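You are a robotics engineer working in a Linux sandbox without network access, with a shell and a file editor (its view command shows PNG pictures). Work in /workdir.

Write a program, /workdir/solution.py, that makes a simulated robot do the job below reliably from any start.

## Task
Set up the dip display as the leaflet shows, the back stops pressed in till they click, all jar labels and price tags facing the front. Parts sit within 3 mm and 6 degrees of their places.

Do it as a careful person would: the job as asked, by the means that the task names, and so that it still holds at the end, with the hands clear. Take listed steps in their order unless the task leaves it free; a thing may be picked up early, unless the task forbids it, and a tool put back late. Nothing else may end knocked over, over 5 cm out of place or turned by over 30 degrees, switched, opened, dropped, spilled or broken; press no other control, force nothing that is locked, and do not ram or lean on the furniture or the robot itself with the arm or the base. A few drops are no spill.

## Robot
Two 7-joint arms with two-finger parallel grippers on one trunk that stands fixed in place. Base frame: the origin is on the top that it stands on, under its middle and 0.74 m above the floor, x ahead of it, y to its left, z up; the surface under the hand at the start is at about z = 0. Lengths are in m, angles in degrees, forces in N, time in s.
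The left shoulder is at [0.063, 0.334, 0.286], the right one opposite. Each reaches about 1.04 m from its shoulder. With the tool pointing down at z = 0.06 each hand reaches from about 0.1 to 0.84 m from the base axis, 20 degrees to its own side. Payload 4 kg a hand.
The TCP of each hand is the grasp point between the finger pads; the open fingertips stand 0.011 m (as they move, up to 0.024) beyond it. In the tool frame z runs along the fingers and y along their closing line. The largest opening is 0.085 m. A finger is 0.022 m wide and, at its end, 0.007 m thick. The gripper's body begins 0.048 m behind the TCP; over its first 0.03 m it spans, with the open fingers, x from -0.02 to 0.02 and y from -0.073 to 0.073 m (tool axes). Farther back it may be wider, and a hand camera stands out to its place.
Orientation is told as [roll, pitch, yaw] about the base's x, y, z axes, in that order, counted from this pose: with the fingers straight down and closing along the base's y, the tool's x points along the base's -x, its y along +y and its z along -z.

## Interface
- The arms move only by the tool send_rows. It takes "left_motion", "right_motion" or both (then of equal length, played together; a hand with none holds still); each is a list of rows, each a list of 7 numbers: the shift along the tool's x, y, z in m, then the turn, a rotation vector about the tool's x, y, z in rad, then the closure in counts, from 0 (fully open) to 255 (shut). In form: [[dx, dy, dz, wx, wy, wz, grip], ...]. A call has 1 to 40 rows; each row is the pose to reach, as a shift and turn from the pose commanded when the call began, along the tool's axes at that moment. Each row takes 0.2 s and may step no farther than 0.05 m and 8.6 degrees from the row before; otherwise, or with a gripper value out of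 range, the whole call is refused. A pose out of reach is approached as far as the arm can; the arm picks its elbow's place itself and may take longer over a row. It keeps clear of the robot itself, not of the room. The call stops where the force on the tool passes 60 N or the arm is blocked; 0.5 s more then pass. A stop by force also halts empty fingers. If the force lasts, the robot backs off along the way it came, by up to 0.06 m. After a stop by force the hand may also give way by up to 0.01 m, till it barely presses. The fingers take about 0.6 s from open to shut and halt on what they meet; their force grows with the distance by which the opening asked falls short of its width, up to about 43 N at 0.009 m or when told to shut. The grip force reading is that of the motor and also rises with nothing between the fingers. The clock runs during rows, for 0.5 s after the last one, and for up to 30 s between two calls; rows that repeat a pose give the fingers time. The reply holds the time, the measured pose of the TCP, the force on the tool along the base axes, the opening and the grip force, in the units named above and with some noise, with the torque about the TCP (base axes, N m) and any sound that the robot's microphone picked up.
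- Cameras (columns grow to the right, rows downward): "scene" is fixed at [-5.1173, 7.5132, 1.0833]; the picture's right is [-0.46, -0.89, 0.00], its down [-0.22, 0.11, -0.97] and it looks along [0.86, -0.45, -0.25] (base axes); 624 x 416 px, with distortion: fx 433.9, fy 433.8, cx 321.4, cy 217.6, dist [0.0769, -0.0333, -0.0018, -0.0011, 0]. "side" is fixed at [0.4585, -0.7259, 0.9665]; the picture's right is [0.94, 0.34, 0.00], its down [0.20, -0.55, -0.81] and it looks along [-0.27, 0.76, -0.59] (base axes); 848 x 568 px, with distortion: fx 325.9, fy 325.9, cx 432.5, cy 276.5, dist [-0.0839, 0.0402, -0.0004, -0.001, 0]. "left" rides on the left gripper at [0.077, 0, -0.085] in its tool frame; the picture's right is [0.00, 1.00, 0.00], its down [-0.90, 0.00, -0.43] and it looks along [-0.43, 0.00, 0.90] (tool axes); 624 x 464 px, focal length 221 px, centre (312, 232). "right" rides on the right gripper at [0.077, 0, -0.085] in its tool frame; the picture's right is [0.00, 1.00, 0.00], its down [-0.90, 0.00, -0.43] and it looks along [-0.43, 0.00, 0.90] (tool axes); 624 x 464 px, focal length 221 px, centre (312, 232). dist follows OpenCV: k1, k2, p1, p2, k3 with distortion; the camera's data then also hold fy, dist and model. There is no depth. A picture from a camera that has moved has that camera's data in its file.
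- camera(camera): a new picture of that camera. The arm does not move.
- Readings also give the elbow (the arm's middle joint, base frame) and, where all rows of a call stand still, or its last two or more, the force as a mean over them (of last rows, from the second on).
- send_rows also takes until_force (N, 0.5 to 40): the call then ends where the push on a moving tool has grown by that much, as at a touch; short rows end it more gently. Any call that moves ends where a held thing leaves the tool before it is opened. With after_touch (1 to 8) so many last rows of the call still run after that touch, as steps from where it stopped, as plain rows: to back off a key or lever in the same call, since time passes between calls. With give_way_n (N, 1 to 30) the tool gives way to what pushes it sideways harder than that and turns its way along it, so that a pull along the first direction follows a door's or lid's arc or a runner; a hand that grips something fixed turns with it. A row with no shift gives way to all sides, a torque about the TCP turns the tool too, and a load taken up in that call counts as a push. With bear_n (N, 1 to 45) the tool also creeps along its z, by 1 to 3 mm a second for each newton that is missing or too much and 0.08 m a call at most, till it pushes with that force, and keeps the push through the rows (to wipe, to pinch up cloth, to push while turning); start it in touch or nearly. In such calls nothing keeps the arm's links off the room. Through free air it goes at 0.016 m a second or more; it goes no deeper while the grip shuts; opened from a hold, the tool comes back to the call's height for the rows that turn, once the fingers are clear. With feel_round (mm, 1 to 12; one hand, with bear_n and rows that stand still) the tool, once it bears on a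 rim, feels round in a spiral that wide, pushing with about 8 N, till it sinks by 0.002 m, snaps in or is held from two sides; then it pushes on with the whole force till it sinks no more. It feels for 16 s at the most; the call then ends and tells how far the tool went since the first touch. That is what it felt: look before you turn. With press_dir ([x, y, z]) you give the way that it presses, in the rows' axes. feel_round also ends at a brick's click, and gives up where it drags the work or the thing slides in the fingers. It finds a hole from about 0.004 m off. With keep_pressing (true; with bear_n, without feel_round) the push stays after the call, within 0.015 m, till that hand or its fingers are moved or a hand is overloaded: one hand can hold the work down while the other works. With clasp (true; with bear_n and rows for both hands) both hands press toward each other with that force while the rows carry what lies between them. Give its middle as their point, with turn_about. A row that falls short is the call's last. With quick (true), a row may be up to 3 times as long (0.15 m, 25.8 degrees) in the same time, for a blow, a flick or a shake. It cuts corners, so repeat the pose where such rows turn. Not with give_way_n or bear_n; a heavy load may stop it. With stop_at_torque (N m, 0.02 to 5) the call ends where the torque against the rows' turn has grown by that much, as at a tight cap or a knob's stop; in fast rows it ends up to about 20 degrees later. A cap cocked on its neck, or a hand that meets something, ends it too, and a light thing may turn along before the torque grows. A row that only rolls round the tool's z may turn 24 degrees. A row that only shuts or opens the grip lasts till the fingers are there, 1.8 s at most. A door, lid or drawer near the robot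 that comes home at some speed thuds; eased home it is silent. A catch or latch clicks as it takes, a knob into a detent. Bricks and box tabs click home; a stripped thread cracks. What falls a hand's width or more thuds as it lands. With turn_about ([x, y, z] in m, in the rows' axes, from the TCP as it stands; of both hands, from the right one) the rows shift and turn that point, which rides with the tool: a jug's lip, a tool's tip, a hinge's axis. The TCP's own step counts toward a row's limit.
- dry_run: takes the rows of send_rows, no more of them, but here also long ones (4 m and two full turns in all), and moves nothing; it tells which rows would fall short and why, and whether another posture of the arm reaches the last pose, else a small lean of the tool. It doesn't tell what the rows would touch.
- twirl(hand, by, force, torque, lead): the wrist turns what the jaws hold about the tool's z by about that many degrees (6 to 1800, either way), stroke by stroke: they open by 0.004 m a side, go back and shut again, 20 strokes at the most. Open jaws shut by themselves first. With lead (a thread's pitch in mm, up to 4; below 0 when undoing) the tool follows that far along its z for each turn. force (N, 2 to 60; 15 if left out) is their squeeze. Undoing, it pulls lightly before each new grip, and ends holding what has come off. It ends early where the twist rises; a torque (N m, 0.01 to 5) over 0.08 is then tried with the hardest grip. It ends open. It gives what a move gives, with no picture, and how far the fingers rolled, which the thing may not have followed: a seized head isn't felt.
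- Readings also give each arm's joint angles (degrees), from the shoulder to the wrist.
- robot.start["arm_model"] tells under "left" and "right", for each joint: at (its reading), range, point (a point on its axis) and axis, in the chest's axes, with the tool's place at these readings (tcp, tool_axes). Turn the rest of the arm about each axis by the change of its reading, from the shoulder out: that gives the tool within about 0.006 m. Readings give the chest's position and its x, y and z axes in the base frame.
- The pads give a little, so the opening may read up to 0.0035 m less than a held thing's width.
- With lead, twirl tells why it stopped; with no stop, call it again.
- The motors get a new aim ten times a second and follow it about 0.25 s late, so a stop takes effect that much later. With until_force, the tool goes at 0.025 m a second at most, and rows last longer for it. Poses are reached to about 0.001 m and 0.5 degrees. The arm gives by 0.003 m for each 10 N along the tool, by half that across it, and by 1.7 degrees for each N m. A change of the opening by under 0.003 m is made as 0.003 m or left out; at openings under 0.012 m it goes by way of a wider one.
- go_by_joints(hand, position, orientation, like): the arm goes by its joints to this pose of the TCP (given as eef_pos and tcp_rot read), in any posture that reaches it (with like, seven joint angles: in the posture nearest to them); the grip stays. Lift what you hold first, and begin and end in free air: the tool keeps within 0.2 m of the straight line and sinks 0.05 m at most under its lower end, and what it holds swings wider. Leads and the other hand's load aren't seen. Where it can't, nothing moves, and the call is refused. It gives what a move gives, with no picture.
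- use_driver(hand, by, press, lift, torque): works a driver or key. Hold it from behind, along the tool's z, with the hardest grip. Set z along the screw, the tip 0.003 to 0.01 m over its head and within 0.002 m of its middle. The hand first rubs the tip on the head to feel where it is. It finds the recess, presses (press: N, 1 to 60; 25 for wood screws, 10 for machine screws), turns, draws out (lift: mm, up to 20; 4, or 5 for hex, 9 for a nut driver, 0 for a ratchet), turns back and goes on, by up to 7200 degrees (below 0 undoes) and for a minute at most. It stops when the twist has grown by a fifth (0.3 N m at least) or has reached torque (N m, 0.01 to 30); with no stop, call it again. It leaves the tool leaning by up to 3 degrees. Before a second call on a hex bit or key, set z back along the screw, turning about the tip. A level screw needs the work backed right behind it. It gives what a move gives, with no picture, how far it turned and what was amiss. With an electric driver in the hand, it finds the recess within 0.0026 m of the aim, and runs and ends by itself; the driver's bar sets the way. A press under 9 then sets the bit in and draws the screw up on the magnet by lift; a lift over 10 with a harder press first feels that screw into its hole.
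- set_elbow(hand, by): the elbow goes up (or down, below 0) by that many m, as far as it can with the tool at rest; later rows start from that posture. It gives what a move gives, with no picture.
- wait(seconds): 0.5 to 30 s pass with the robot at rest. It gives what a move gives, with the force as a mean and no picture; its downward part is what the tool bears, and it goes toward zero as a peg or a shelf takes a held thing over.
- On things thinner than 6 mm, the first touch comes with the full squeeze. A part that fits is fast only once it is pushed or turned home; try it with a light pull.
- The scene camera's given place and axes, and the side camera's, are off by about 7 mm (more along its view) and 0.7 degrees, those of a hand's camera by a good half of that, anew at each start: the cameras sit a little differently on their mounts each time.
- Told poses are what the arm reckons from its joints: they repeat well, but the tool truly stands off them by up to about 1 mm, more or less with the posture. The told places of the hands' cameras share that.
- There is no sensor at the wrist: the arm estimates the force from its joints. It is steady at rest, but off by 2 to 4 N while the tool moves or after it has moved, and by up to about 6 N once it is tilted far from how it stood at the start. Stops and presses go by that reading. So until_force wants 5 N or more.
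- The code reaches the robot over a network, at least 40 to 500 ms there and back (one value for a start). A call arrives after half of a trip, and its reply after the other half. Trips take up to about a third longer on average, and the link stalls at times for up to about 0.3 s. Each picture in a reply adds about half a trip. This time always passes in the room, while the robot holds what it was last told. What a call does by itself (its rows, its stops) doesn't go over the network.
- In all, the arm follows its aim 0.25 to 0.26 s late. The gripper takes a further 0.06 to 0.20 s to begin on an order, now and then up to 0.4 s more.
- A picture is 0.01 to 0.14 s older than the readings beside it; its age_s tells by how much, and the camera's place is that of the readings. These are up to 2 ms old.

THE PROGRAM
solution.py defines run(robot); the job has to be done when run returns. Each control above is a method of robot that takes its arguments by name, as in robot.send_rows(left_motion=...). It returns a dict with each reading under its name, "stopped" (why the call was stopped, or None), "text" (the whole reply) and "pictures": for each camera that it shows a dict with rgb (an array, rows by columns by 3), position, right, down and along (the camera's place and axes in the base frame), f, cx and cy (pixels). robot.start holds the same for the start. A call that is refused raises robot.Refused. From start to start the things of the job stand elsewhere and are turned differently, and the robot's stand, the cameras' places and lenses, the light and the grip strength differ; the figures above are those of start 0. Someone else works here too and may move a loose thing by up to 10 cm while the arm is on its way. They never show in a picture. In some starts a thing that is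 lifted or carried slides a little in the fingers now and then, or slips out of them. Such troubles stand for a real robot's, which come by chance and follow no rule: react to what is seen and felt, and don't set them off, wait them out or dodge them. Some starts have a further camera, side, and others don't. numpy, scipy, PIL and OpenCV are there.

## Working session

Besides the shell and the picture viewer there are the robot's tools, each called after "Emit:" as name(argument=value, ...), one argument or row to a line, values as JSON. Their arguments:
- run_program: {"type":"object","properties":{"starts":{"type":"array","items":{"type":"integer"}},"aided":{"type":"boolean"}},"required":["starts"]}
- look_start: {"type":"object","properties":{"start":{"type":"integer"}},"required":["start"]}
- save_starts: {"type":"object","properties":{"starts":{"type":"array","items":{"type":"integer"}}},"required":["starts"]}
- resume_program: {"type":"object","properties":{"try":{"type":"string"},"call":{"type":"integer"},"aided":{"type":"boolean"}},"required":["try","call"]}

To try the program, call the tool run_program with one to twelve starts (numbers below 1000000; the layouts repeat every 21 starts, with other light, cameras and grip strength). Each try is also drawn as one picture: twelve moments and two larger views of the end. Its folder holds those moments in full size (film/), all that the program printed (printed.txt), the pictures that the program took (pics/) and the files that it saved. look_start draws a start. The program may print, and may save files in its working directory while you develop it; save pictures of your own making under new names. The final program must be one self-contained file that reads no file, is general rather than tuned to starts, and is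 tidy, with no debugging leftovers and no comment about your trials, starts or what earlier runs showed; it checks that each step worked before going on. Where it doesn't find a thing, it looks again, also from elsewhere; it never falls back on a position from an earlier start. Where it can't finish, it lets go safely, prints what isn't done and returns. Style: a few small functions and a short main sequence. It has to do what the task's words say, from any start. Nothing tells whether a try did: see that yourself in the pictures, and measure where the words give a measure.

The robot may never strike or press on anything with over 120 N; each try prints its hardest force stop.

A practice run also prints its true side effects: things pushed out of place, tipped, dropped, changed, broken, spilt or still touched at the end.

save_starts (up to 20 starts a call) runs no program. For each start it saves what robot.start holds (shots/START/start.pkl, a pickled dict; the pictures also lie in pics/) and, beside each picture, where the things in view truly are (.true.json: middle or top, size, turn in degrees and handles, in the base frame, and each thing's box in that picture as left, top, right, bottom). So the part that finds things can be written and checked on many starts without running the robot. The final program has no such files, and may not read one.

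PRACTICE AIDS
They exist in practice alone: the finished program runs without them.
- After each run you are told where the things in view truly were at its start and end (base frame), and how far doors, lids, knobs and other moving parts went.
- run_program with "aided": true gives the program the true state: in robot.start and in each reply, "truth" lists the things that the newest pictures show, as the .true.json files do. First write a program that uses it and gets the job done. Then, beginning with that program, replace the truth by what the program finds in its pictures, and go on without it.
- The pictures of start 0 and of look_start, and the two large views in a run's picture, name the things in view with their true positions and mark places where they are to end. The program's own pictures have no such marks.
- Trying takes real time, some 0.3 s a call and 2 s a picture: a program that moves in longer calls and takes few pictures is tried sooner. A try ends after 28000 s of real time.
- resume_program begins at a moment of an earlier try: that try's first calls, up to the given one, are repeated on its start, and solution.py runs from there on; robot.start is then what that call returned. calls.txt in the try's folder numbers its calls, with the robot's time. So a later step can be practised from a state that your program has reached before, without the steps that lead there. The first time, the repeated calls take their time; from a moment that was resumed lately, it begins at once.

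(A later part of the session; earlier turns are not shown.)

```bash
cd /workdir && cat src/c_see.py
```

```text
# ---------------------------------------------------------------- pictures

CELL = 0.004
LABEL = 80  # a jar's label reaches this many degrees to either side of its front
ROUND = np.array([heading(a) for a in range(360)])


def features(rgb):
    """Log colours in which hue counts for more than brightness."""
    logs = np.log(np.maximum(rgb, 0) + 20)
    return logs - 0.55 * logs.mean(-1, keepdims=True)


class View:
    """One picture of a hand's camera. `blockers` are the robot's parts as they stood then."""

    def __init__(self, picture, arm, blockers):
        axes = np.stack([picture['right'], picture['down'], picture['along']], 1)
        self.told = pose(picture['position'], Rotation.from_matrix(axes).as_matrix())
        self.arm, self.blockers = arm, blockers
        self.f, self.centre = picture['f'], np.array([picture['cx'], picture['cy']]) - 0.5
        self.rgb = cv2.GaussianBlur(picture['rgb'].astype(np.float32), (0, 0), 0.6)
        self.size = np.array(self.rgb.shape[1::-1])

    @property
    def pose(self):
        return self.told @ self.arm.mount

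    def pixels(self, points):
        local = apply(inv(self.pose), points)
        return local[..., :2] / np.maximum(local[..., 2:], 1e-4) * self.f + self.centre

    def rays(self, pixels):
        flat = (pixels - self.centre) / self.f
        return unit(np.c_[flat, np.ones(len(flat))] @ self.pose[:3, :3].T)

    def inside(self, pixels, rim=3):
        return ((pixels > rim) & (pixels < self.size - 1 - rim)).all(-1)

    def colours(self, pixels):
        """The white-balanced colours at a grid of pixels."""
        grid = pixels.astype(np.float32)
        return self.arm.gain * cv2.remap(self.rgb, grid[..., 0], grid[..., 1], cv2.INTER_CUBIC,
                                         borderMode=cv2.BORDER_REPLICATE)

    def render(self, bodies, cell):
        """The height and the tint of the bodies or the robot, in cells of so many pixels."""
        grid = np.stack(np.meshgrid(*((np.arange(n // cell) + 0.5) * cell - 0.5 for n in self.size)), -1)
        rays = self.rays(grid.reshape(-1, 2))
        depth, _, tints = Scene(bodies + self.blockers).cast(self.pose[:3, 3], rays)
        return (self.pose[2, 3] + depth * rays[:, 2]).reshape(grid.shape[:2]), tints.reshape(*grid.shape[:2], 3)

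    def unblocked(self):
        return cv2.erode(np.isinf(self.render([], 8)[0]).astype(np.uint8), np.ones((2, 2))) > 0

    def shows(self, pixels):
        """Which pixels lie in the picture and are not hidden by the robot."""
        cells = np.clip(pixels, 0, self.size - 1).astype(int) // 8
        return self.inside(pixels) & self.unblocked[cells[..., 1], cells[..., 0]]


def grid_over(low, high, step):
    xs, ys = (np.arange(a, b + step / 2, step) for a, b in zip(low, high))
    return np.stack(np.meshgrid(xs, ys, [0.], indexing='ij'), -1)[:, :, 0]


def white_balance(arm, views):
    """Scale the camera's colours so that the bare table between the arms has its known tint."""
    pixels = [v.pixels(grid_over((0.1, -0.3), (0.4, 0.3), 0.01)) for v in views]
    seen = np.vstack([v.colours(p)[v.shows(p)] for v, p in zip(views, pixels)])
    logs = features(seen)
    crowd = (np.linalg.norm(logs[:, None] - logs[::10], axis=2) < 0.04).sum(1)
    arm.gain = arm.gain * TINTS['table'] / np.median(seen[np.linalg.norm(logs - logs[crowd.argmax()], axis=1) < 0.08], 0)


def layers(bodies):
    """Bodies seen from straight above: the height, colour features and places of each patch of one colour."""
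    scene = Scene(bodies)
    places = grid_over(scene.low.min(0)[:2] - 0.01, scene.high.max(0)[:2] + 0.01, 0.001).reshape(-1, 3)
    rays = unit(places - Z * 100)
    depth, _, tints = Scene(bodies + [Body('table', pose())]).cast(Z * 100, rays)
    keys = np.c_[((100 + depth * rays[:, 2]) / 0.005).round(), (tints / 25).round()]
    out = []
    for key in np.unique(keys[np.isfinite(keys).all(1)], axis=0):
        own = (keys == key).all(1)
        if own.sum() > 80:
            out.append((key[0] * 0.005, features(tints[own].mean(0)), places[own]))
    return out


def search(views, bodies, low, high, yaws):
    """Slide and turn bodies over a region; the (match, pose) of the best places, the best first."""
    grid, patches, maps = grid_over(low, high, CELL), layers(bodies), {}
    for height in {p[0] for p in patches}:
        maps[height] = np.zeros((*grid.shape[:2], 5), np.float32)
        for view in views:
            pixels, sight = view.pixels(grid + Z * height), view.pose[:3, 3] - grid
            logs, weight = features(view.colours(pixels)), view.shows(pixels) * unit(sight)[..., 2] ** 10
            maps[height] += weight[..., None] * np.dstack([logs, (logs ** 2).sum(-1), np.ones(grid.shape[:2])])
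    reach = int(max(np.linalg.norm(p[2], axis=1).max() for p in patches) / CELL) + 1
    bins = (np.arange(-reach, reach + 2) - 0.5) * CELL
    shares = np.array([len(p[2]) ** 0.5 for p in patches])
    tints, matches = np.array([p[1] for p in patches]), []
    for yaw in yaws:
        kernels = [np.histogram2d(*apply(pose(turn=Z * yaw), p[2])[:, :2].T, (bins, bins))[0] / len(p[2]) for p in patches]
        sums = np.array([share / shares.sum() * cv2.filter2D(maps[p[0]], -1, k, borderType=cv2.BORDER_CONSTANT)
                         for p, k, share in zip(patches, kernels, shares)])
        count = sums[..., 4].sum(0).clip(0.01)
        sums /= count[..., None]
        seen, wanted = sums[..., :3].sum(0), np.tensordot(sums[..., 4], tints, (0, 0))
        together = np.einsum('lxyc,lc->xy', sums[..., :3], tints) - (seen * wanted).sum(-1)
        spread = (sums[..., 3].sum(0) + np.tensordot(sums[..., 4], (tints ** 2).sum(1), (0, 0))
                  - (seen ** 2).sum(-1) - (wanted ** 2).sum(-1))
        trust = (count - 0.01) / (count + 0.04)
        matches.append(2 * together / (spread.clip(1e-3) + ((seen - wanted) ** 2).sum(-1)) * trust)
    best, turn = np.max(matches, 0), np.argmax(matches, 0)
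    peaks = np.argwhere((best == maximum_filter(best, 11)) & (best > 0.1))
    return sorted(((best[i, j], pose(grid[i, j], Z * yaws[turn[i, j]])) for i, j in peaks), key=lambda p: -p[0])[:40]


class Edges:
    """The edges that some bodies should show in a view, and where the picture has them."""

    def __init__(self, view, bodies, others, reach):
        scene, eye = Scene(bodies + others + view.blockers), view.pose[:3, 3]
        rows = []
        for i, (solid, body) in enumerate(zip(scene.solids, scene.owners)):
            if solid.crisp and body in bodies:
                planes = scene.planes[i][solid.faces]
                front = planes[..., :3] @ eye + planes[..., 3] > 0
                sharp = (planes[:, 0, :3] * planes[:, 1, :3]).sum(1) < 0.8
                keep = front.any(1) & (sharp | ~front.all(1))
                rows.append(np.c_[apply(body.pose, solid.points), solid.along @ body.pose[:3, :3].T,
                                  np.full(len(keep), i)][keep])
        rows = np.vstack(rows)
        rows = rows[view.inside(view.pixels(rows[:, :3]), 5)]
        sight = rows[:, :3] - eye
        rows = rows[scene.cast(eye, unit(sight), rows[:, 6].astype(int))[0] > np.linalg.norm(sight, axis=1) - MM]
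        pixels = view.pixels(rows[:, :3])
        across = unit((view.pixels(rows[:, :3] + rows[:, 3:6] * 1e-4) - pixels) @ [[0, 1], [-1, 0]] + 1e-12)
        sides = [scene.cast(eye, view.rays(pixels + s * across))[2] for s in (-1, 1, -3.5, 3.5)]
        step = sides[1] - sides[0]
        keep = (np.linalg.norm(step, axis=1) > 35) & np.isfinite(sides[2] + sides[3]).all(1)
        self.view, self.points, self.across, self.expected = view, rows[keep, :3], across[keep], keep.sum()
        self.found, self.strong = pixels[keep], np.zeros(self.expected, bool)
        if self.expected:
            self.trace(step[keep], reach)

    def trace(self, step, reach):
        """Look across each edge for the expected step in colour, the nearer the better."""
        offsets = np.arange(-reach - 1, reach + 1.01, 0.5)
        colours = self.view.colours(self.found[:, None] + offsets[:, None] * self.across[:, None])
        slope = colours[:, 2:] - colours[:, :-2]
        rise = (slope * unit(step)[:, None]).sum(-1)
        rise -= 0.5 * np.linalg.norm(slope - rise[..., None] * unit(step)[:, None], axis=-1)
        peaked = (rise[:, 1:-1] >= rise[:, :-2]) & (rise[:, 1:-1] >= rise[:, 2:])
        size = np.linalg.norm(step, axis=1)
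        worth = peaked * np.minimum(rise[:, 1:-1], 0.4 * size[:, None]) * (1 - 0.5 * (offsets[2:-2] / reach) ** 2)
        k, i = worth.argmax(1) + 1, np.arange(len(step))
        before, top, after = rise[i, k - 1], rise[i, k], rise[i, k + 1]
        offset = offsets[k + 1] + 0.25 * (before - after) / np.minimum(before - 2 * top + after, -1e-6)
        self.strong = worth.max(1) > np.maximum(0.06 * size, 3)
        self.found = self.found + (self.strong * offset)[:, None] * self.across

    def misses(self, change=np.eye(4)):
        return ((self.view.pixels(apply(change, self.points)) - self.found) * self.across).sum(1)[self.strong]


def match(views, bodies, others):
    """The share of the bodies' edges that the views show in their places, and how many there should be."""
    edges = [Edges(v, bodies, others, 2) for v in views]
    expected = sum(e.expected for e in edges)
    return sum((np.abs(e.misses()) < 1).sum() for e in edges) / max(expected, 1), expected


def clarity(view, bodies, others):
    """How much of some bodies a view shows, how near and how steeply."""
    sight = view.pose[:3, 3] - bodies[0].pose[:3, 3]
    return match([view], bodies, others)[1] * unit(sight)[2] ** 4 / (sight @ sight)


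def hues(rgb):
    """The hue in degrees, which neither shade nor gloss changes, and the saturation."""
    hsv = cv2.cvtColor(np.float32(rgb).reshape(1, -1, 3), cv2.COLOR_RGB2HSV).reshape(np.shape(rgb))
    return hsv[..., 0], hsv[..., 1]


def colour_of(views, jar, others):
    """Which of the lanes' colours a jar's lid has. The steeper a view, the less can be in its way."""
    lid, scene, votes = apply(jar.pose, ROUND[::45] * 0.012 + Z * 0.074), Scene(others), collections.Counter()
    for view in views:
        sight, pixels = lid - view.pose[:3, 3], view.pixels(lid[None])
        free = view.shows(pixels)[0] & (scene.cast(view.pose[:3, 3], unit(sight))[0] > np.linalg.norm(sight, axis=1))
        hue, saturation = hues(view.colours(pixels)[0])
        for colour in LANES:
            alike = np.abs((hue - hues(TINTS[colour])[0] + 180) % 360 - 180) < 20
            votes[colour] += (free & alike & (saturation > 0.3)) @ unit(sight)[:, 2] ** 4
    return max(LANES, key=votes.get)


def by_label(views, tag):
    """Of the four ways in which a tag can fill its outline, the one for which the views show white on its label."""
    def whiteness(way):
        points = apply(way.pose, grid_over((0.016, -0.02), (0.035, 0.02), 0.002)[..., ::-1] - X * 0.0045)
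        return sum(max(0, unit(way.middle - view.pose[:3, 3]) @ way.pose[:3, 0]) ** 2
                   * (0.35 - hues(view.colours(view.pixels(points)))[1]).mean() for view in views)

    return max((tag.moved(0, 180 * axis) for axis in (Z * 0, *tag.pose[:3, :3].T)), key=whiteness)


def solve(misses, so_far, spread):
    """The change that makes the misses least, outliers aside, while the whole change keeps to its prior spread."""
    def residuals(x):
        miss = misses(x * spread)
        return np.r_[np.sign(miss) * np.sqrt(np.log1p(miss ** 2)), so_far / spread + x]

    return spread * least_squares(residuals, np.zeros(len(spread)), max_nfev=12, xtol=1e-3, ftol=1e-3).x


def spreads(shift, turn):
    """Six prior spreads from mm and degrees, each one number or three."""
    return np.r_[np.ones(3) * shift * MM, np.radians(np.ones(3) * turn)] + 1e-7


def fit(views, bodies, others, spread, reaches=(5, 3, 2), axes=None):
    """Move bodies as one till their edges lie on those of the views. `spread` counts along `axes`."""
    axes = pose(bodies[0].pose[:3, 3]) if axes is None else axes
    total = np.zeros(6)
    for reach in reaches:
        edges = [Edges(v, bodies, others, reach) for v in views]

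        def change(six):
            return axes @ untwist(total + six) @ inv(untwist(total)) @ inv(axes)

        six = solve(lambda x: np.concatenate([e.misses(change(x)) for e in edges]) / (0.25 * reach), total, spread)
        for body in bodies:
            body.pose = change(six) @ body.pose
        total += six
    return match(views, bodies, others)


def odd_hue(seen, tints, bare, part):
    """Where a picture has a coloured part's hues in place of the expected tints, and where that could be told."""
    def unlike(colours):
        hue, saturation = hues(colours)
        wanted = hues([solid.tint for solid in part.solids])[0]
        coloured = saturation > np.where(np.abs(hue - 35) < 22, 0.33, 0.2)  # shadows on the table are brownish
        return np.where(coloured, np.abs((hue[..., None] - wanted + 180) % 360 - 180).min(-1), 60)

    contrast = cv2.erode(unlike(tints) * bare, np.ones((3, 3))).clip(0, 50)
    return unlike(seen) < contrast / 2, contrast > 5


def odd_shade(seen, tints, bare, part):
    """The same for a part without much colour: the picture is compared once the uneven light is taken out."""
    wanted = features(tints)
    bare = bare & (cv2.morphologyEx(wanted, cv2.MORPH_GRADIENT, np.ones((3, 3))).max(-1) < 0.05)
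    excess, toward = features(seen) - wanted, features(part.solids[0].tint) - wanted
    light, stray = np.median(excess[bare], 0), np.zeros_like(bare)
    for _ in range(4):
        weight = np.float32(bare & ~stray) / (1 + ((excess - light) ** 2).sum(-1) / 0.05 ** 2)
        light = (cv2.GaussianBlur(np.float32(excess * weight[..., None]), (0, 0), 20)
                 / cv2.GaussianBlur(np.float32(weight + 1e-6), (0, 0), 20)[..., None])
        stray = ((excess - light) * unit(toward)).sum(-1) > np.maximum(0.05, 0.45 * np.linalg.norm(toward, axis=-1))
    return bare & stray, bare


def stray_patch(view, part, things):
    """A map of a view: 1 on the largest patch of a part's tints that lies on a bare top, -1 on the rest of those tops."""
    heights, tints = view.render(things, 2)
    seen = cv2.resize(view.rgb * view.arm.gain, None, fx=0.5, fy=0.5, interpolation=cv2.INTER_AREA)
    bare = (np.abs(heights) < 0.025) & np.isfinite(tints[..., 0])
    odd = odd_hue if hues(part.solids[0].tint)[1] > 0.4 else odd_shade
    stray, known = odd(seen, np.float32(np.nan_to_num(tints)), bare, part.plain())
    stray = cv2.morphologyEx(np.uint8(stray), cv2.MORPH_OPEN, np.ones((2, 2) if odd is odd_hue else (3, 3)))
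    patches, out = cv2.connectedComponents(cv2.dilate(stray, np.ones((7, 7))))[1] * stray, -np.float32(known)
    if stray.any():
        largest = patches == np.bincount(patches[stray > 0]).argmax()
        cv2.fillConvexPoly(out, cv2.convexHull(cv2.findNonZero(np.uint8(largest))), 1)
    return cv2.resize(out, None, fx=2, fy=2)


def patch_middle(views, maps, low, high):
    """The point in a region on which the views' patches best agree, or None."""
    heights = np.arange(0.005, 0.07, 0.005)
    grid, votes = np.vstack([grid_over(low, high, CELL) + Z * z for z in heights]), 0
    for view, patch in zip(views, maps):
        pixels = view.pixels(grid).astype(np.float32)
        votes = votes + cv2.remap(cv2.GaussianBlur(patch.clip(0), (0, 0), 12), pixels[..., 0], pixels[..., 1], cv2.INTER_LINEAR)
    votes *= 1 - np.abs(grid[..., 2] - 0.03)
    best = grid[votes == votes.max()][0]
    near = (votes > 0.8 * votes.max()) & (np.linalg.norm(grid - best, axis=-1) < 0.15)
    return grid[near].mean(0) if votes.max() > 0.05 else None


def cover(views, maps, part):
    """The sum of the views' maps within the outline of a part."""
    corners, total = apply(part.pose, np.vstack([s.corners for s in part.solids])), 0
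    for view, patch in zip(views, maps):
        hull = cv2.convexHull((view.pixels(corners).clip(0, view.size - 1) * 8).round().astype(np.int32))
        left, top, wide, high = cv2.boundingRect(hull // 8)
        window = patch[top:top + high, left:left + wide]
        total += (window * cv2.fillConvexPoly(np.zeros_like(window), hull - np.int32([left, top]) * 8, 1, shift=3)).sum()
    return total


def outlines(views, maps, part, middle):
    """Copies of a part near a point whose outlines fit the maps: level and leaning, from each way that it can rest."""
    def moved(body, x):
        return body.moved(x[:3] * MM, 2 * np.r_[x[4:], 0, 0][:2] @ [X, Y] + 2 * x[3] * Z)

    for rest, yaws in itertools.product(part.rests(), (range(0, 180, 15), range(180, 360, 15))):
        lying = part.plain().at(rest)
        trial = max((lying.moved(middle - lying.middle, Z * yaw) for yaw in yaws), key=lambda t: cover(views, maps, t))
        for free in (4, 6):
            options = dict(initial_simplex=np.eye(free + 1, free) * 8, maxfev=30 * free, xatol=0.3, fatol=10)
            trial = moved(trial, minimize(lambda x: -cover(views, maps, moved(trial, x)), np.zeros(free),
                                          method='Nelder-Mead', options=options).x)
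            yield part.at(trial.pose)


def fit_resting(views, part, others):
    """Fit a part to the views, as level unless they show it leaning; its share of edges, and their count."""
    fit(views, [part], others, spreads(3, 8), (7, 4, 2), pose(part.middle))
    up = part.pose[2, :3]
    part.pose = part.moved(0, np.degrees(np.cross(part.pose[:3, :3] @ unit(up * (np.abs(up) > min(0.14, 0.008 / part.size.max()))), Z))).pose
    return fit(views, [part], others, spreads(2, (0, 0, 2)), (3, 2), pose(part.middle))


def calibrate(arm, views, base, others):
    """Find how a camera sits on its hand, and the base's place with that; the share of the base's edges that then fit."""
    def alone(view):
        places = search([view], [base.at(pose())], base.pose[:2, 3] - 0.2, base.pose[:2, 3] + 0.2, [yaw_of(base.pose)])
        trials = [base.at(where) for _, where in places[:1] + [(0, base.pose)]]
        return max(trials, key=lambda t: fit([view], [t], others, spreads(8, (0.3, 0.3, 1)), (7, 4, 2))[0])

    seen, spread = list(map(alone, views)), np.r_[spreads(4, 0.5), spreads((5, 5, 0), (0, 0, 2))]
    for reach in (9, 4, 2, 2):
        edges, mount, place = [Edges(v, [b], others, reach) for v, b in zip(views, seen)], twist(arm.mount), base.pose

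        def misses(x):
            arm.mount, base.pose = untwist(mount + x[:6]), place @ untwist(x[6:])
            return np.concatenate([e.misses(base.pose @ inv(b.pose)) for e, b in zip(edges, seen)]) / (0.25 * reach)

        misses(solve(misses, np.r_[mount, np.zeros(6)], spread))
        seen = [base.at(base.pose)] * len(views)
    return match(views, [base], others)[0]


def legibility(eye, jar, things, some=np.s_[:]):
    """Points on a jar's wall, by height and degree; how squarely an eye faces each, and how well it sees it."""
    wall = ROUND * 0.027 + np.arange(18, 44, 2)[:, None, None] * MM * Z
    points, normals = apply(jar.pose, wall[some]), unit(wall[some] * [1, 1, 0]) @ jar.pose[:3, :3].T
    far = np.linalg.norm(eye - points, axis=2)
    facing = ((eye - points) * normals).sum(-1) / far
    weight = ((facing - 0.33) / 0.3).clip(0, 1) * (0.25 / far) ** 2
    weight[weight > 0] *= things.cast(eye, unit(points - eye)[weight > 0])[0] > far[weight > 0]
    return points, facing, weight


def label_profile(view, jar, others):
    """For each degree round a jar: how pale a view shows it and how sharply that changes, each with its weight."""
    points, facing, weight = legibility(view.pose[:3, 3], jar, Scene(others))
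    free = (weight > 0) & view.shows(view.pixels(points))
    weight *= cv2.erode(np.tile(free, 3).astype(np.uint8), np.ones((3, 7)))[:, 360:720]
    blue = np.log(view.colours(view.pixels(points))[..., 2].clip(0) + 20) + facing  # glass is paler at a slant
    pale = np.sort(blue * (weight > 0), 0)[-2]
    weight = weight.mean(0) * ((weight > 0).sum(0) > 2)
    step = sum(np.roll(pale, -k) - np.roll(pale, k) for k in (3, 4)) / 2
    both = np.minimum(np.roll(weight, 4), np.roll(weight, -4))
    return np.array([((pale - 5.3) / 0.3).clip(-1, 1) * weight, weight, step * both, both, 0 * both])


def read_label(jar):
    """Turn a jar's pose to its label as seen so far; the odds of each turn, in degrees, that may remain."""
    pale, weight, step, both, belief = jar.label
    covered = np.abs((np.arange(360) - np.arange(360)[:, None]) % 360 - 180) < LABEL
    score = belief + 0.4 * covered @ (pale / (weight + 0.3))
    for side in (-1, 1):
        score += 25 * np.roll((np.minimum(-side * step, 0.9 * both) - 0.25 * both) / (both + 0.15), 180 - side * LABEL)
    turn = score.argmax()
    jar.pose, jar.label = jar.pose @ pose(turn=Z * turn), np.roll(jar.label, -turn, 1)
    odds = np.roll(np.exp(score - score.max()), -turn)
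    return odds / odds.sum()
```

```bash
cd /workdir && cat src/d_plan.py
```

```text
# ---------------------------------------------------------------- grasps

def by_edges(face, height, points):
    """Pinches across the top and the bottom edge of a lying plate, squarely or aslant."""
    return [(cos * Z + sin * face, height * cos + 4 * abs(sin), points, 1 + height / 2 * abs(sin), 2 + 8 * abs(sin))
            for cos, sin, _ in map(heading, range(-30, 31, 10))]


# Ways to pinch each kind: closing axis, width, points between the pads, their distance from the fingertips, cost.
PINCHES = dict(
    divider=[(Y, 4, [(0, 0, 32)], 10, 0), (Y, 4, [(x, 0, 34) for x in (-30, 30)], 10, 1),
             (Y, 4, [(x, 0, 34) for x in (-55, 55)], 10, 2.5), *by_edges(Y, 40, [(x, 0, 32) for x in (-28, 0, 28)]),
             *by_edges(Y, 52, [(x, 0, 26) for x in (-55, 55)])],
    fence=[(X, 4, [(0, 0, 26)], 9, 0), (X, 4, [(0, y, 28) for y in (0, -68, 68)], 8, 2.5),
           *by_edges(X, 34, [(0, y, 17) for y in (-85, -45, 0, 45, 85)])],
    stop=[(Y, 12, [(1, 0, 36)], 10, 0), (Y, 12, [(4, 0, 32), (2, 0, 42), (7, 0, 34)], 8, 1),
          (Y, 44, [(-14.5, 0, 45), (-14.5, 0, 57)], 0.5, 4), (X, 3, [(-14.5, y, 52) for y in (-20, 20)], 8, 3),
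          (X, 3, [(-14.5, y, 57) for y in (-22, 22)], 5, 4)],
    tag=[(X, 9, [(0, 0, 28)], 9, 0), (X, 9, [(0, 0, 36)], 6, 0.5), (X, 9, [(0, y, 36) for y in (-12, 12)], 6, 1),
         (X, 9, [(0, y, 36) for y in (-22, 22)], 6, 1.5), (Y, 56, [(0, 0, 32), (0, 0, 34), (1.5, 0, 34)], 2, 1.5),
         *[(heading(a), 56, [(0.5, 0, 36), (1.5, 0, 38)], 2, 3) for a in (85, 95)], (Y, 56, [(x, 0, 26) for x in (-2.5, 2.5)], 0.5, 4),
         (Z, 42, [(x, 0, 21) for x in (-2.5, 2.5)], 0.5, 4)],
    flag=[(X, 4, [(0, 0, 130)], 10, 0), (X, 4, [(0, y, 135) for y in (-25, 25)], 10, 2),
          (Y, 12, [(0, 0, z) for z in (55, 80)], 1, 3), *by_edges(X, 50, [(0, y, 130) for y in (-27, 27)])],
    jar=[(heading(a), w, [(0, 0, z)], depth, cost) for a in range(0, 180, 15)
         for w, z, depth, cost in ((46, 67, 6.5, 0), (54, 35, 10, 3))] + [(Z, 74, [(0, 0, 37)], 8, 6)])
# Points on top of each kind, where the shut fingertips press it home.
TOPS = dict(divider=[(0, 0, 52)], fence=[(0, 0, 34)], stop=[(1, 0, 56)], tag=[(0, y, 42) for y in (0, -20, 20)])
TWO_FACED = ('divider', 'fence', 'flag')
BACK = 0.045


def opening(width):
    """How wide the fingers open round a part."""
    return width + (0.005 if width > 0.055 else 0.010 if width > 0.005 else 0.012)


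class Grasp:
    """A tool pose in a part's frame, with the width between the fingers."""

    def __init__(self, where, width, cost):
        self.pose, self.width, self.cost = where, width, cost

    def hand(self, opened=True):
        return bare_hand(round((opening(self.width) if opened else self.width) / MM))


@functools.cache
def grasps(kind):
    out = []
    for closing, width, points, depth, cost in PINCHES[kind]:
        for point, lean, side in itertools.product(points, range(4, 360, 5) if kind == 'tag' else range(0, 360, 10), (-1, 1)):
            along = apply(pose(turn=closing * lean), next(a for a in (-Z, X, Y) if abs(a @ closing) < 1e-6))
            place = np.array(point) * MM + along * (depth * MM - tip(width * MM))
            out.append(Grasp(frame(place, along, side * closing), width * MM, cost))
    return out


@functools.cache
def presses(kind):
    leans = [Z * 0] + [heading(a) * lean for a in range(0, 360, 45) for lean in (12, 24, 34)]
    return np.array([pose(np.array(point) * MM, lean) @ pose(Z * tip(0), Z * yaw) @ pose(turn=DOWN)
                     for point, lean, yaw in itertools.product(TOPS[kind], leans, range(0, 360, 45))])


def backed(tool, by=BACK):
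    return shifted(tool, -by * tool[:3, 2])


def effort(arm, tools):
    """The cost of tool poses, as far as the arm goes."""
    lean = np.degrees(np.arccos((-tools[..., 2, 2]).clip(-1, 1)))
    return np.where(lean > 72, np.inf, (lean / 25) ** 2 + 2 * arm.strain(tools))


@functools.lru_cache(50000)
def tightness(arm, grasp, part, scene):
    """The cost of the narrowest gap while the hand comes to a part or leaves it; inf if it can't."""
    tool = part.pose @ grasp.pose
    high = shifted(tool, Z * 0.09 - (0.03 * tool[:3, 2] * [1, 1, 0] if part.kind == 'tag' else 0))
    hovers = backed(tool), shifted(tool, Z * 0.03), high
    if arm.strain(np.array(hovers)).max() == np.inf or not arm.links_clear(tool, scene):
        return np.inf
    opened = [backed(tool, by) for by in (0, 0.015, 0.03, BACK)] + [shifted(hovers[0], Z * 0.04)]
    itself = Scene([part])
    ways = ([(scene, grasp.hand(), p) for p in opened] + [(scene, grasp.hand(False), p) for p in hovers[1:]]
            + [(itself, grasp.hand(), p) for p in opened[:2]])
    least = 0.005
    for others, hand, place in ways:
        gap = others.clearance(hand, place, least)
        least = least if others is itself and gap > MM else gap
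        if least < -0.002:
            return np.inf
    return 2 * (1 - least / 0.005) ** 2 + 10 * max(0, 1 - least / 0.0015)


@functools.lru_cache(1000)
def efforts(arm, part):
    return effort(arm, part.pose @ np.array([grasp.pose for grasp in grasps(part.kind)]))


def best_grasp(room, arms, stages, limit):
    """The best (cost, arm, grasp) under a limit that serves at all stages, each a part as it stands and its scene."""
    options, rough = grasps(stages[0][0].kind), []
    for arm in arms:
        costs = np.array([g.cost for g in options]) + arm.idle + sum(efforts(arm, part) for part, _ in stages)
        rough += [(costs[k], arm, options[k]) for k in np.flatnonzero(costs < limit) if (arm, options[k]) not in room.banned]
    best = limit, None, None
    for cost, arm, grasp in sorted(rough, key=lambda option: option[0]):
        for stage in stages[::-1]:
            cost += tightness(arm, grasp, *stage) if cost < best[0] else 0
        best = (cost, arm, grasp) if cost < best[0] else best
    return best if best[1] else (np.inf, None, None)


def releases(part, seat):
    """The (cost, part as it is let go) for a seat. A tag may be tipped forward in its slot, for room, and drop home."""
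    if part.kind in TWO_FACED:
        return [(0, part.at(seat)), (4, part.at(seat @ pose(turn=Z * 180)))]
    if part.kind != 'tag' or seat[2, 3] < 2 * MM or not part.at(seat).upright:
        return [(0, part.at(seat))]
    mouth = pose(Z * 0.01)
    return [(0.4 * k, part.at(seat @ mouth @ pose(turn=-Y * tipped) @ inv(mouth) @ pose(Z * short * MM)))
            for k, (tipped, short) in enumerate(((0, 0), (0, 4), (3, 2), (0, 6.5), (6, 4), (1, 6.5), (-1, 6.5), (-2, 6.5)))]


def stands(part, room):
    """The (cost, pose) of places where a part can be left for a new grip: free seats, or the bare table."""
    seats = [(3, seat) for seat in room.free_seats(part) if part.kind != 'jar']
    if part.kind not in ('jar', 'tag'):
        return seats
    if part.upright:
        yaws = (0, -60, 60) if part.kind == 'tag' else (0, 120, -120)
        return seats + [(6, pose(spot, Z * yaw)) for spot in room.free_spots(part) for yaw in yaws]
    rests = [rest for rest in part.rests() if rest[2, 2] > min(part.pose[2, 2] + 0.5, 0.9)]
    return [(-20 * rest[2, 2], pose(spot, Z * yaw) @ rest) for rest in rests for spot in room.free_spots(part)
            for yaw in range(0, 360, 30)]


def passes(part):
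    """Leaning poses in the air between the arms, in which one hand can pass a part to the other."""
    leaning = [part.at(pose(turn=heading(toward) * 45) @ pose(turn=Z * spin))
               for toward in (0, 30, 150, 180, 210, 330) for spin in range(0, 360, 30)]
    return [body.moved(np.array([0.36, 0, 0.24]) - body.middle) for body in leaning]


Move = collections.namedtuple('Move', 'cost part arm grasp seat before', defaults=[None] * 5)


def next_move(room, part, goal):
    """The best move toward a goal: there at once, to a stand on the way, or by way of the other hand."""
    def hop(start, seat, ends, limit, arms=room.arms):
        move = Move(np.inf)
        for extra, end in ends:
            cost, arm, grasp = best_grasp(room, arms, [start, (end, scene)], min(limit, move.cost) - extra)
            move = Move(cost + extra, part, arm, grasp, seat) if arm else move
        return move

    def better(move, extra):
        return min(best, move._replace(cost=move.cost + extra), key=lambda m: m.cost)

    scene = room.scene(part)
    here = part.at(part.pose), scene
    unsure = part.kind in ('jar', 'tag') and not part.upright  # set up and looked at before it goes to its goal
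    home, *seats = [(extra, seat, releases(part, seat)) for extra, seat in [(0, goal)] + stands(part, room)]
    best = Move(np.inf) if unsure else hop(here, *home[1:], np.inf)
    for extra, seat, ends in seats if best.cost > 9 else ():
        first = hop(here, seat, ends, best.cost - extra)
        if first.arm:
            rest = 0 if unsure else hop((part.at(seat), scene), *home[1:], best.cost - extra - first.cost).cost
            best = better(first, extra + rest)
    seats += [home] * (not unsure)
    limit = best.cost - min((extra for extra, *_ in seats), default=0) - 4
    gives = [] if part.upright else [hop(here, aloft.pose, [(4, aloft)], limit) for aloft in passes(part)]
    for give in sorted((give for give in gives if give.arm), key=lambda give: give.cost)[:16]:
        hand = Body('hand', give.seat @ give.grasp.pose, solids=give.grasp.hand().solids)
        aloft = part.at(give.seat), Scene([hand.moved(shift * 0.006) for shift in (*np.eye(3), *-np.eye(3))])
        for extra, seat, ends in seats:
            take = hop(aloft, seat, ends, best.cost - extra - give.cost, [room.other(give.arm)])
            best = better(take._replace(before=give), extra + give.cost)
    return best


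def ways_in(room, arm, seat):
    """The poses in which the held part can be let go over a seat, gripped as it is now; the best first."""
    grasp, scene = Grasp(arm.grasp, arm.width, 0), room.scene(arm.held)
    costs = {end: extra + effort(arm, end.pose @ arm.grasp) + tightness(arm, grasp, end, scene)
             + apart(arm.pose, end.pose @ arm.grasp)[1] / 90 for extra, end in releases(arm.held, seat)}
    ends = [end.pose for end in sorted(costs, key=costs.get) if costs[end] < np.inf]
    if not ends:
        raise Trouble(f'there is no room to set down the {arm.held}')
    return [end for end in ends if apart(end, ends[0])[1] < 90]


def best_press(room, part, failed):
    """The arm, and the tool pose in the part's frame, with which shut fingertips best touch its top; unlike those that failed."""
    scene, itself, hand, tops = room.scene(part), Scene([part]), bare_hand(0), part.pose @ presses(part.kind)
    options = [(cost + arm.idle, arm, top) for arm in room.arms for cost, top in zip(effort(arm, tops), tops)]
    best = np.inf, None, None
    for cost, arm, top in sorted(options, key=lambda option: option[0]):
        if cost < min(best[0], 7) and all(apart(top, part.pose @ tool)[1] > 25 for tool in failed):
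            tools = [shifted(top, Z * h) for h in np.arange(0, 0.008, 0.0005)]
            tool = next((t for t in tools if itself.clearance(hand, t, MM) > -0.0002), None)
            ways = [] if tool is None else [shifted(tool, Z * h) for h in (-0.003, 0.015, 0.03)]
            gap = min((scene.clearance(hand, t, 0.005) * (arm.strain(t) < np.inf) for t in ways), default=0)
            cost += 4 * (1 - gap / 0.005) if gap > MM else np.inf
            best = (cost, arm, inv(part.pose) @ tool) if cost < best[0] else best
    if not best[1]:
        raise Trouble(f'no hand can press the {part}')
    return best[1:]


def viewpoint(arm, target, far, scene, dislike):
    """The best (cost, arm, tool pose) for seeing a point from about this far; `dislike` rates a camera pose."""
    options = []
    leans = [Z * 0] + [heading(a) * 25 for a in range(0, 360, 90)]
    for yaw, lean, slant, more in itertools.product(range(0, 360, 20), leans, (0, 20, 45), (0, 0.04, 0.08)):
        turn = pose(turn=lean) @ pose(turn=Z * yaw) @ pose(turn=DOWN)
        tool = shifted(turn, target - apply(turn, LENS[:3, 3] + (far + more) * apply(pose(turn=-Y * slant), Z)))
        if (strain := arm.strain(tool)) < np.inf:
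            options.append((2 * strain + dislike(tool @ LENS) + 15 * more + apart(arm.pose, tool)[1] / 120, tool))
    hand = bare_hand(round(WIDEST / MM))
    for cost, tool in sorted(options, key=lambda option: option[0]):
        eye = apply(tool, LENS[:3, 3])
        if (scene.clearance(hand, tool) > 0.018 and arm.links_clear(tool, scene)
                and scene.distance(np.linspace(eye, target, 12)[:6], 0.01) > 0):
            return cost, arm, tool
    return np.inf, arm, None
```

```bash
cd /workdir && cat src/e_room.py src/e_s_find.py
```

```text
# ---------------------------------------------------------------- the room

YAWS = range(-48, 49, 6)


def from_above(target, earlier=(), slant=0):
    """Rates a camera pose: it should see a point at this slant from above, and not as the earlier views did."""
    return lambda camera: (abs(angle(camera[:3, 3] - target, Z) - slant) / 15
                           - min((angle(camera[:3, 3] - target, v.pose[:3, 3] - target) for v in earlier), default=0) / 15)


def along(target, direction):
    """Rates a camera pose: it should lie in this direction from a point."""
    return lambda camera: angle(camera[:3, 3] - target, direction) / 10


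class Room:
    """The robot and what it knows of the things round it."""

    def __init__(self, robot):
        self.robot, self.arms = robot, [Arm(robot, name) for name in ('left', 'right')]
        self.frame = [Body('trunk', pose())] + [Body('column', pose(arm.shoulder)) for arm in self.arms]
        self.things = [Body('table', pose(X * 0.24)), Body('backdrop', pose(X * 0.24))]
        self.banned, self.searching = set(), True

    def one(self, kind):
        return next(b for b in self.things if b.kind == kind)

    def region(self, margin):
        """The low and the high corner of the table's free top, less a margin."""
        corners = apply(self.one('table').pose, [(-0.3, -0.645, 0), (0.32, 0.645, 0)])[:, :2]
        return corners[0] + margin, corners[1] - margin

    def others(self, bodies):
        return [b for b in self.things if b not in bodies]

    def group(self, body):
        """A body's holder with all that stands in it."""
        holder = body.holder or body
        return [holder] + [b for b in self.things if b.holder is holder]

    def scene(self, *without):
        return Scene(self.others(without) + self.frame)

    def other(self, arm):
        return self.arms[1 - self.arms.index(arm)]

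    def holder_at(self, seat):
        return next((b for b in self.things if b.kind in SEATS and Scene([b]).distance(seat[None, :3, 3], 0.01) < MM), None)

    def free_seats(self, part):
        seats = [self.one(holder).pose @ seat.pose for holder in SEATS for seat in SEATS[holder] if seat.kind == part.kind]
        return [seat for seat in seats if all(apart(seat, b.pose)[0] > 0.02 for b in self.things if b.kind == part.kind)]

    def free_spots(self, part):
        """A few places on the table with much room round them."""
        low, high = self.region(0.1)
        spots = grid_over(np.maximum(low, (0.16, -0.44)), np.minimum(high, 0.44), 0.04).reshape(-1, 3)
        scene, best = self.scene(part, self.one('table')), []
        spaces = np.array([scene.distance(np.array([spot + Z * z for z in (0.005, 0.06)]), 0.11) for spot in spots])
        for k in np.argsort(np.abs(spots[:, 1]) / 10 - spaces):
            if spaces[k] > 0.05 and all(np.linalg.norm(spots[k] - other) > 0.1 for other in best):
                best.append(spots[k])
        return best[:3]

    def guard(self):
        """The layer that a hand keeps above on its way: loose jars, and all that is still sought, may stand anywhere."""
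        return Body('unknown' if self.searching else 'jar height', pose())

    def go(self, arm, tool, gap=None):
        """Bring a hand to a pose and opening, with the other hand out of the way unless it holds something out."""
        other = self.other(arm)
        for mover, *goal in [(other, other.rest, WIDEST)] * (not other.idle and not other.held) + [(arm, tool, gap)]:
            mover.travel(*goal, self.others([mover.held]), self.guard(), self.frame + self.other(mover).bodies())

    def look(self, arm):
        picture = self.robot.camera(camera=arm.name)['pictures'][arm.name]
        return View(picture, arm, self.frame + arm.bodies()[:1] + self.other(arm).bodies())

    def peek(self, target, far, dislike, arms=None):
        """Take a picture of a point from a good place."""
        scene = Scene(self.things + self.frame + [self.guard()])
        options = [viewpoint(arm, target, far, scene, dislike) for arm in arms or self.arms]
        _, arm, tool = min(options, key=lambda o: o[0] + o[1].idle)
        if tool is None:
            raise Trouble('found no place to look from')
        self.go(arm, tool, WIDEST)
        return self.look(arm)

    def sweep(self, radius, bearings):
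        """Pictures of the whole top from high above."""
        views = []
        for arm, bearing in itertools.product(self.arms, bearings):
            self.go(arm, arm.unchart([bearing * np.sign(arm.shoulder[1]), radius, 0.38, 0, 0, 0]), WIDEST)
            views.append(self.look(arm))
        return views

    def places(self, views, bodies, yaws):
        """Copies of bodies given about their origin at the few free places where the views best seem to show them."""
        taken = self.scene()
        trials = ([b.at(where @ b.pose) for b in bodies] for _, where in search(views, bodies, *self.region(0), yaws))
        return itertools.islice((t for t in trials if taken.distance(np.array([b.middle for b in t]), 0.01) > 0.002 and (
            not t[0].colour or t[0].colour == colour_of(views, t[0], self.things))), 4)

    def discover(self, views, bodies, yaws, most=3):
        """Add bodies to the things where the views show them; look from elsewhere if they don't."""
        for radius in (0.22, 0.4, None):
            best = 0.4, None
            for trial in self.places(views, bodies, yaws):
                clearest = sorted(views, key=lambda v: -clarity(v, trial, self.things))[:most]
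                share, count = fit(clearest, trial, self.things, spreads((8, 8, 0), (0, 0, 4)), (7, 4, 2, 2))
                best = max(best, (share * count / (count + 20), trial), key=lambda option: option[0])
                if best[0] > 0.6:
                    break
            if found := best[1]:
                for part in found[1:]:
                    part.holder = found[0]
                self.things += found
                return found[0]
            if radius:
                views += self.sweep(radius, (-50, -10, 30, 70))
        raise Trouble(f'cannot find the {bodies[0]}')

    def survey(self):
        """Find the base, calibrate the hand cameras on it, then find all the parts."""
        self.go(self.arms[0], self.arms[0].rest)
        views = self.sweep(0.3, (65, 15, -35))
        for arm in self.arms:
            white_balance(arm, [v for v in views if v.arm is arm])
        base = self.discover(views, [Body('base', pose())], YAWS, most=1)
        self.one('table').pose = self.one('backdrop').pose = base.pose
        for arm in self.arms[::-1]:
            own = []
            for _ in range(4):
                own.append(self.peek(base.pose[:3, 3], 0.28, lambda camera: angle(camera[:3, 3] - base.pose[:3, 3], Z) / 20
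                                     - min((apart(camera, v.pose)[1] for v in own), default=0) / 15, [arm]))
            views += own
            if calibrate(arm, [v for v in views if v.arm is arm], base, [self.one('table')]) < 0.6:
                raise Trouble(f'the {arm.name} camera does not make out the base')
        self.one('table').pose = self.one('backdrop').pose = base.pose
        for holder in ('rack', 'board'):
            self.discover(views, [Body(holder, pose())] + SEATS[holder], YAWS)
        for colour in list(LANES) * 2:
            self.discover(views, [Body('jar', pose(), colour)], [0])
        self.searching = False

    def review(self, view, also=None):
        """Check that the loose jars near a view still stand where they did, and note what it shows of their labels."""
        for jar in self.things:
            if jar.kind == 'jar' and (jar is also or not jar.holder) and apart(view.pose, jar.pose)[0] < 0.36:
                trial, others = jar.at(jar.pose), self.others([jar])
                share, count = fit([view], [trial], others, spreads((3, 3, 0), 0), (7, 4, 2))
                if count > 25 and (share < 0.3 or apart(trial.pose, jar.pose)[0] > 0.006):
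                    raise Lost(jar, 'has been moved')
                if count > 25 and share > 0.55:
                    jar.label += label_profile(view, trial, others)

    def resting(self, views, part, spot):
        """The part as it has most likely come to rest near a spot, or None."""
        maps = [stray_patch(view, part, self.things) for view in views]
        middle = patch_middle(views, maps, spot[:2] - 0.08, spot[:2] + 0.08)
        trials = [part.at(seat) for seat in self.free_seats(part) if apart(seat, pose(spot))[0] < 0.25]
        best, tops = (10, None), Scene([b for b in self.things if b.holder or b.kind in ('table', *SEATS)])
        for trial in trials + ([] if middle is None else list(outlines(views, maps, part, middle))):
            share, count = fit_resting(views, trial, self.things)
            gap = tops.clearance(Scene([trial]), pose())
            if abs(gap) < 0.006:
                best = max(best, (count * (share - 0.35), trial), key=lambda option: option[0])
        return best[1]

    def find(self, part):
        """Look for a part from several sides round the place where it was last, then everywhere."""
        aim = part.middle * [1, 1, 0]
        views, region = [self.peek(aim, 0.36, from_above(aim))], (aim[:2] - 0.2, aim[:2] + 0.2)
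        for radius in (0.3, 0.22, 0.4, None):
            middle = patch_middle(views, [stray_patch(view, part, self.things) for view in views], *region)
            aim, close = aim if middle is None else middle, []
            for _ in range(3):
                close.append(self.peek(aim, 0.26, from_above(aim, close, 30)))
            if found := self.resting(close, part, aim):
                if part.kind == 'tag':
                    faces = [self.peek(found.middle, 0.22, along(found.middle, side * found.pose[:3, 0])) for side in (-1, 1)]
                    found = by_label(close + faces, found)
                found.holder = self.holder_at(found.pose) if found.kind != 'jar' and found.upright else None
                return self.things.append(found)
            if radius:
                views, region = self.sweep(radius, (-35, 15, 65)), self.region(0)
        raise Trouble(f'cannot find the {part}')

    def refind(self, thing):
        """Forget where a part, or a holder with all in it, is, and find it again."""
        group = self.group(thing) if thing.kind in SEATS else [thing]
        self.things, self.searching = self.others(group), True
        if thing.kind in SEATS:
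            view = self.peek(thing.middle, 0.3, from_above(thing.middle))
            self.discover([view], [b.at(inv(thing.pose) @ b.pose) for b in group], YAWS)
        else:
            self.find(thing)
        self.searching = False

    def place_backdrop(self):
        """The cartons and the leaflet count as standing close behind the base, but not where a loose part is."""
        backdrop, parts = self.one('backdrop'), Scene([b for b in self.things if b.kind in PINCHES])
        backdrop.pose = self.one('table').pose
        while parts.clearance(Scene([backdrop]), pose(), MM) < 0:
            backdrop.pose = shifted(backdrop.pose, X * 0.005)
```

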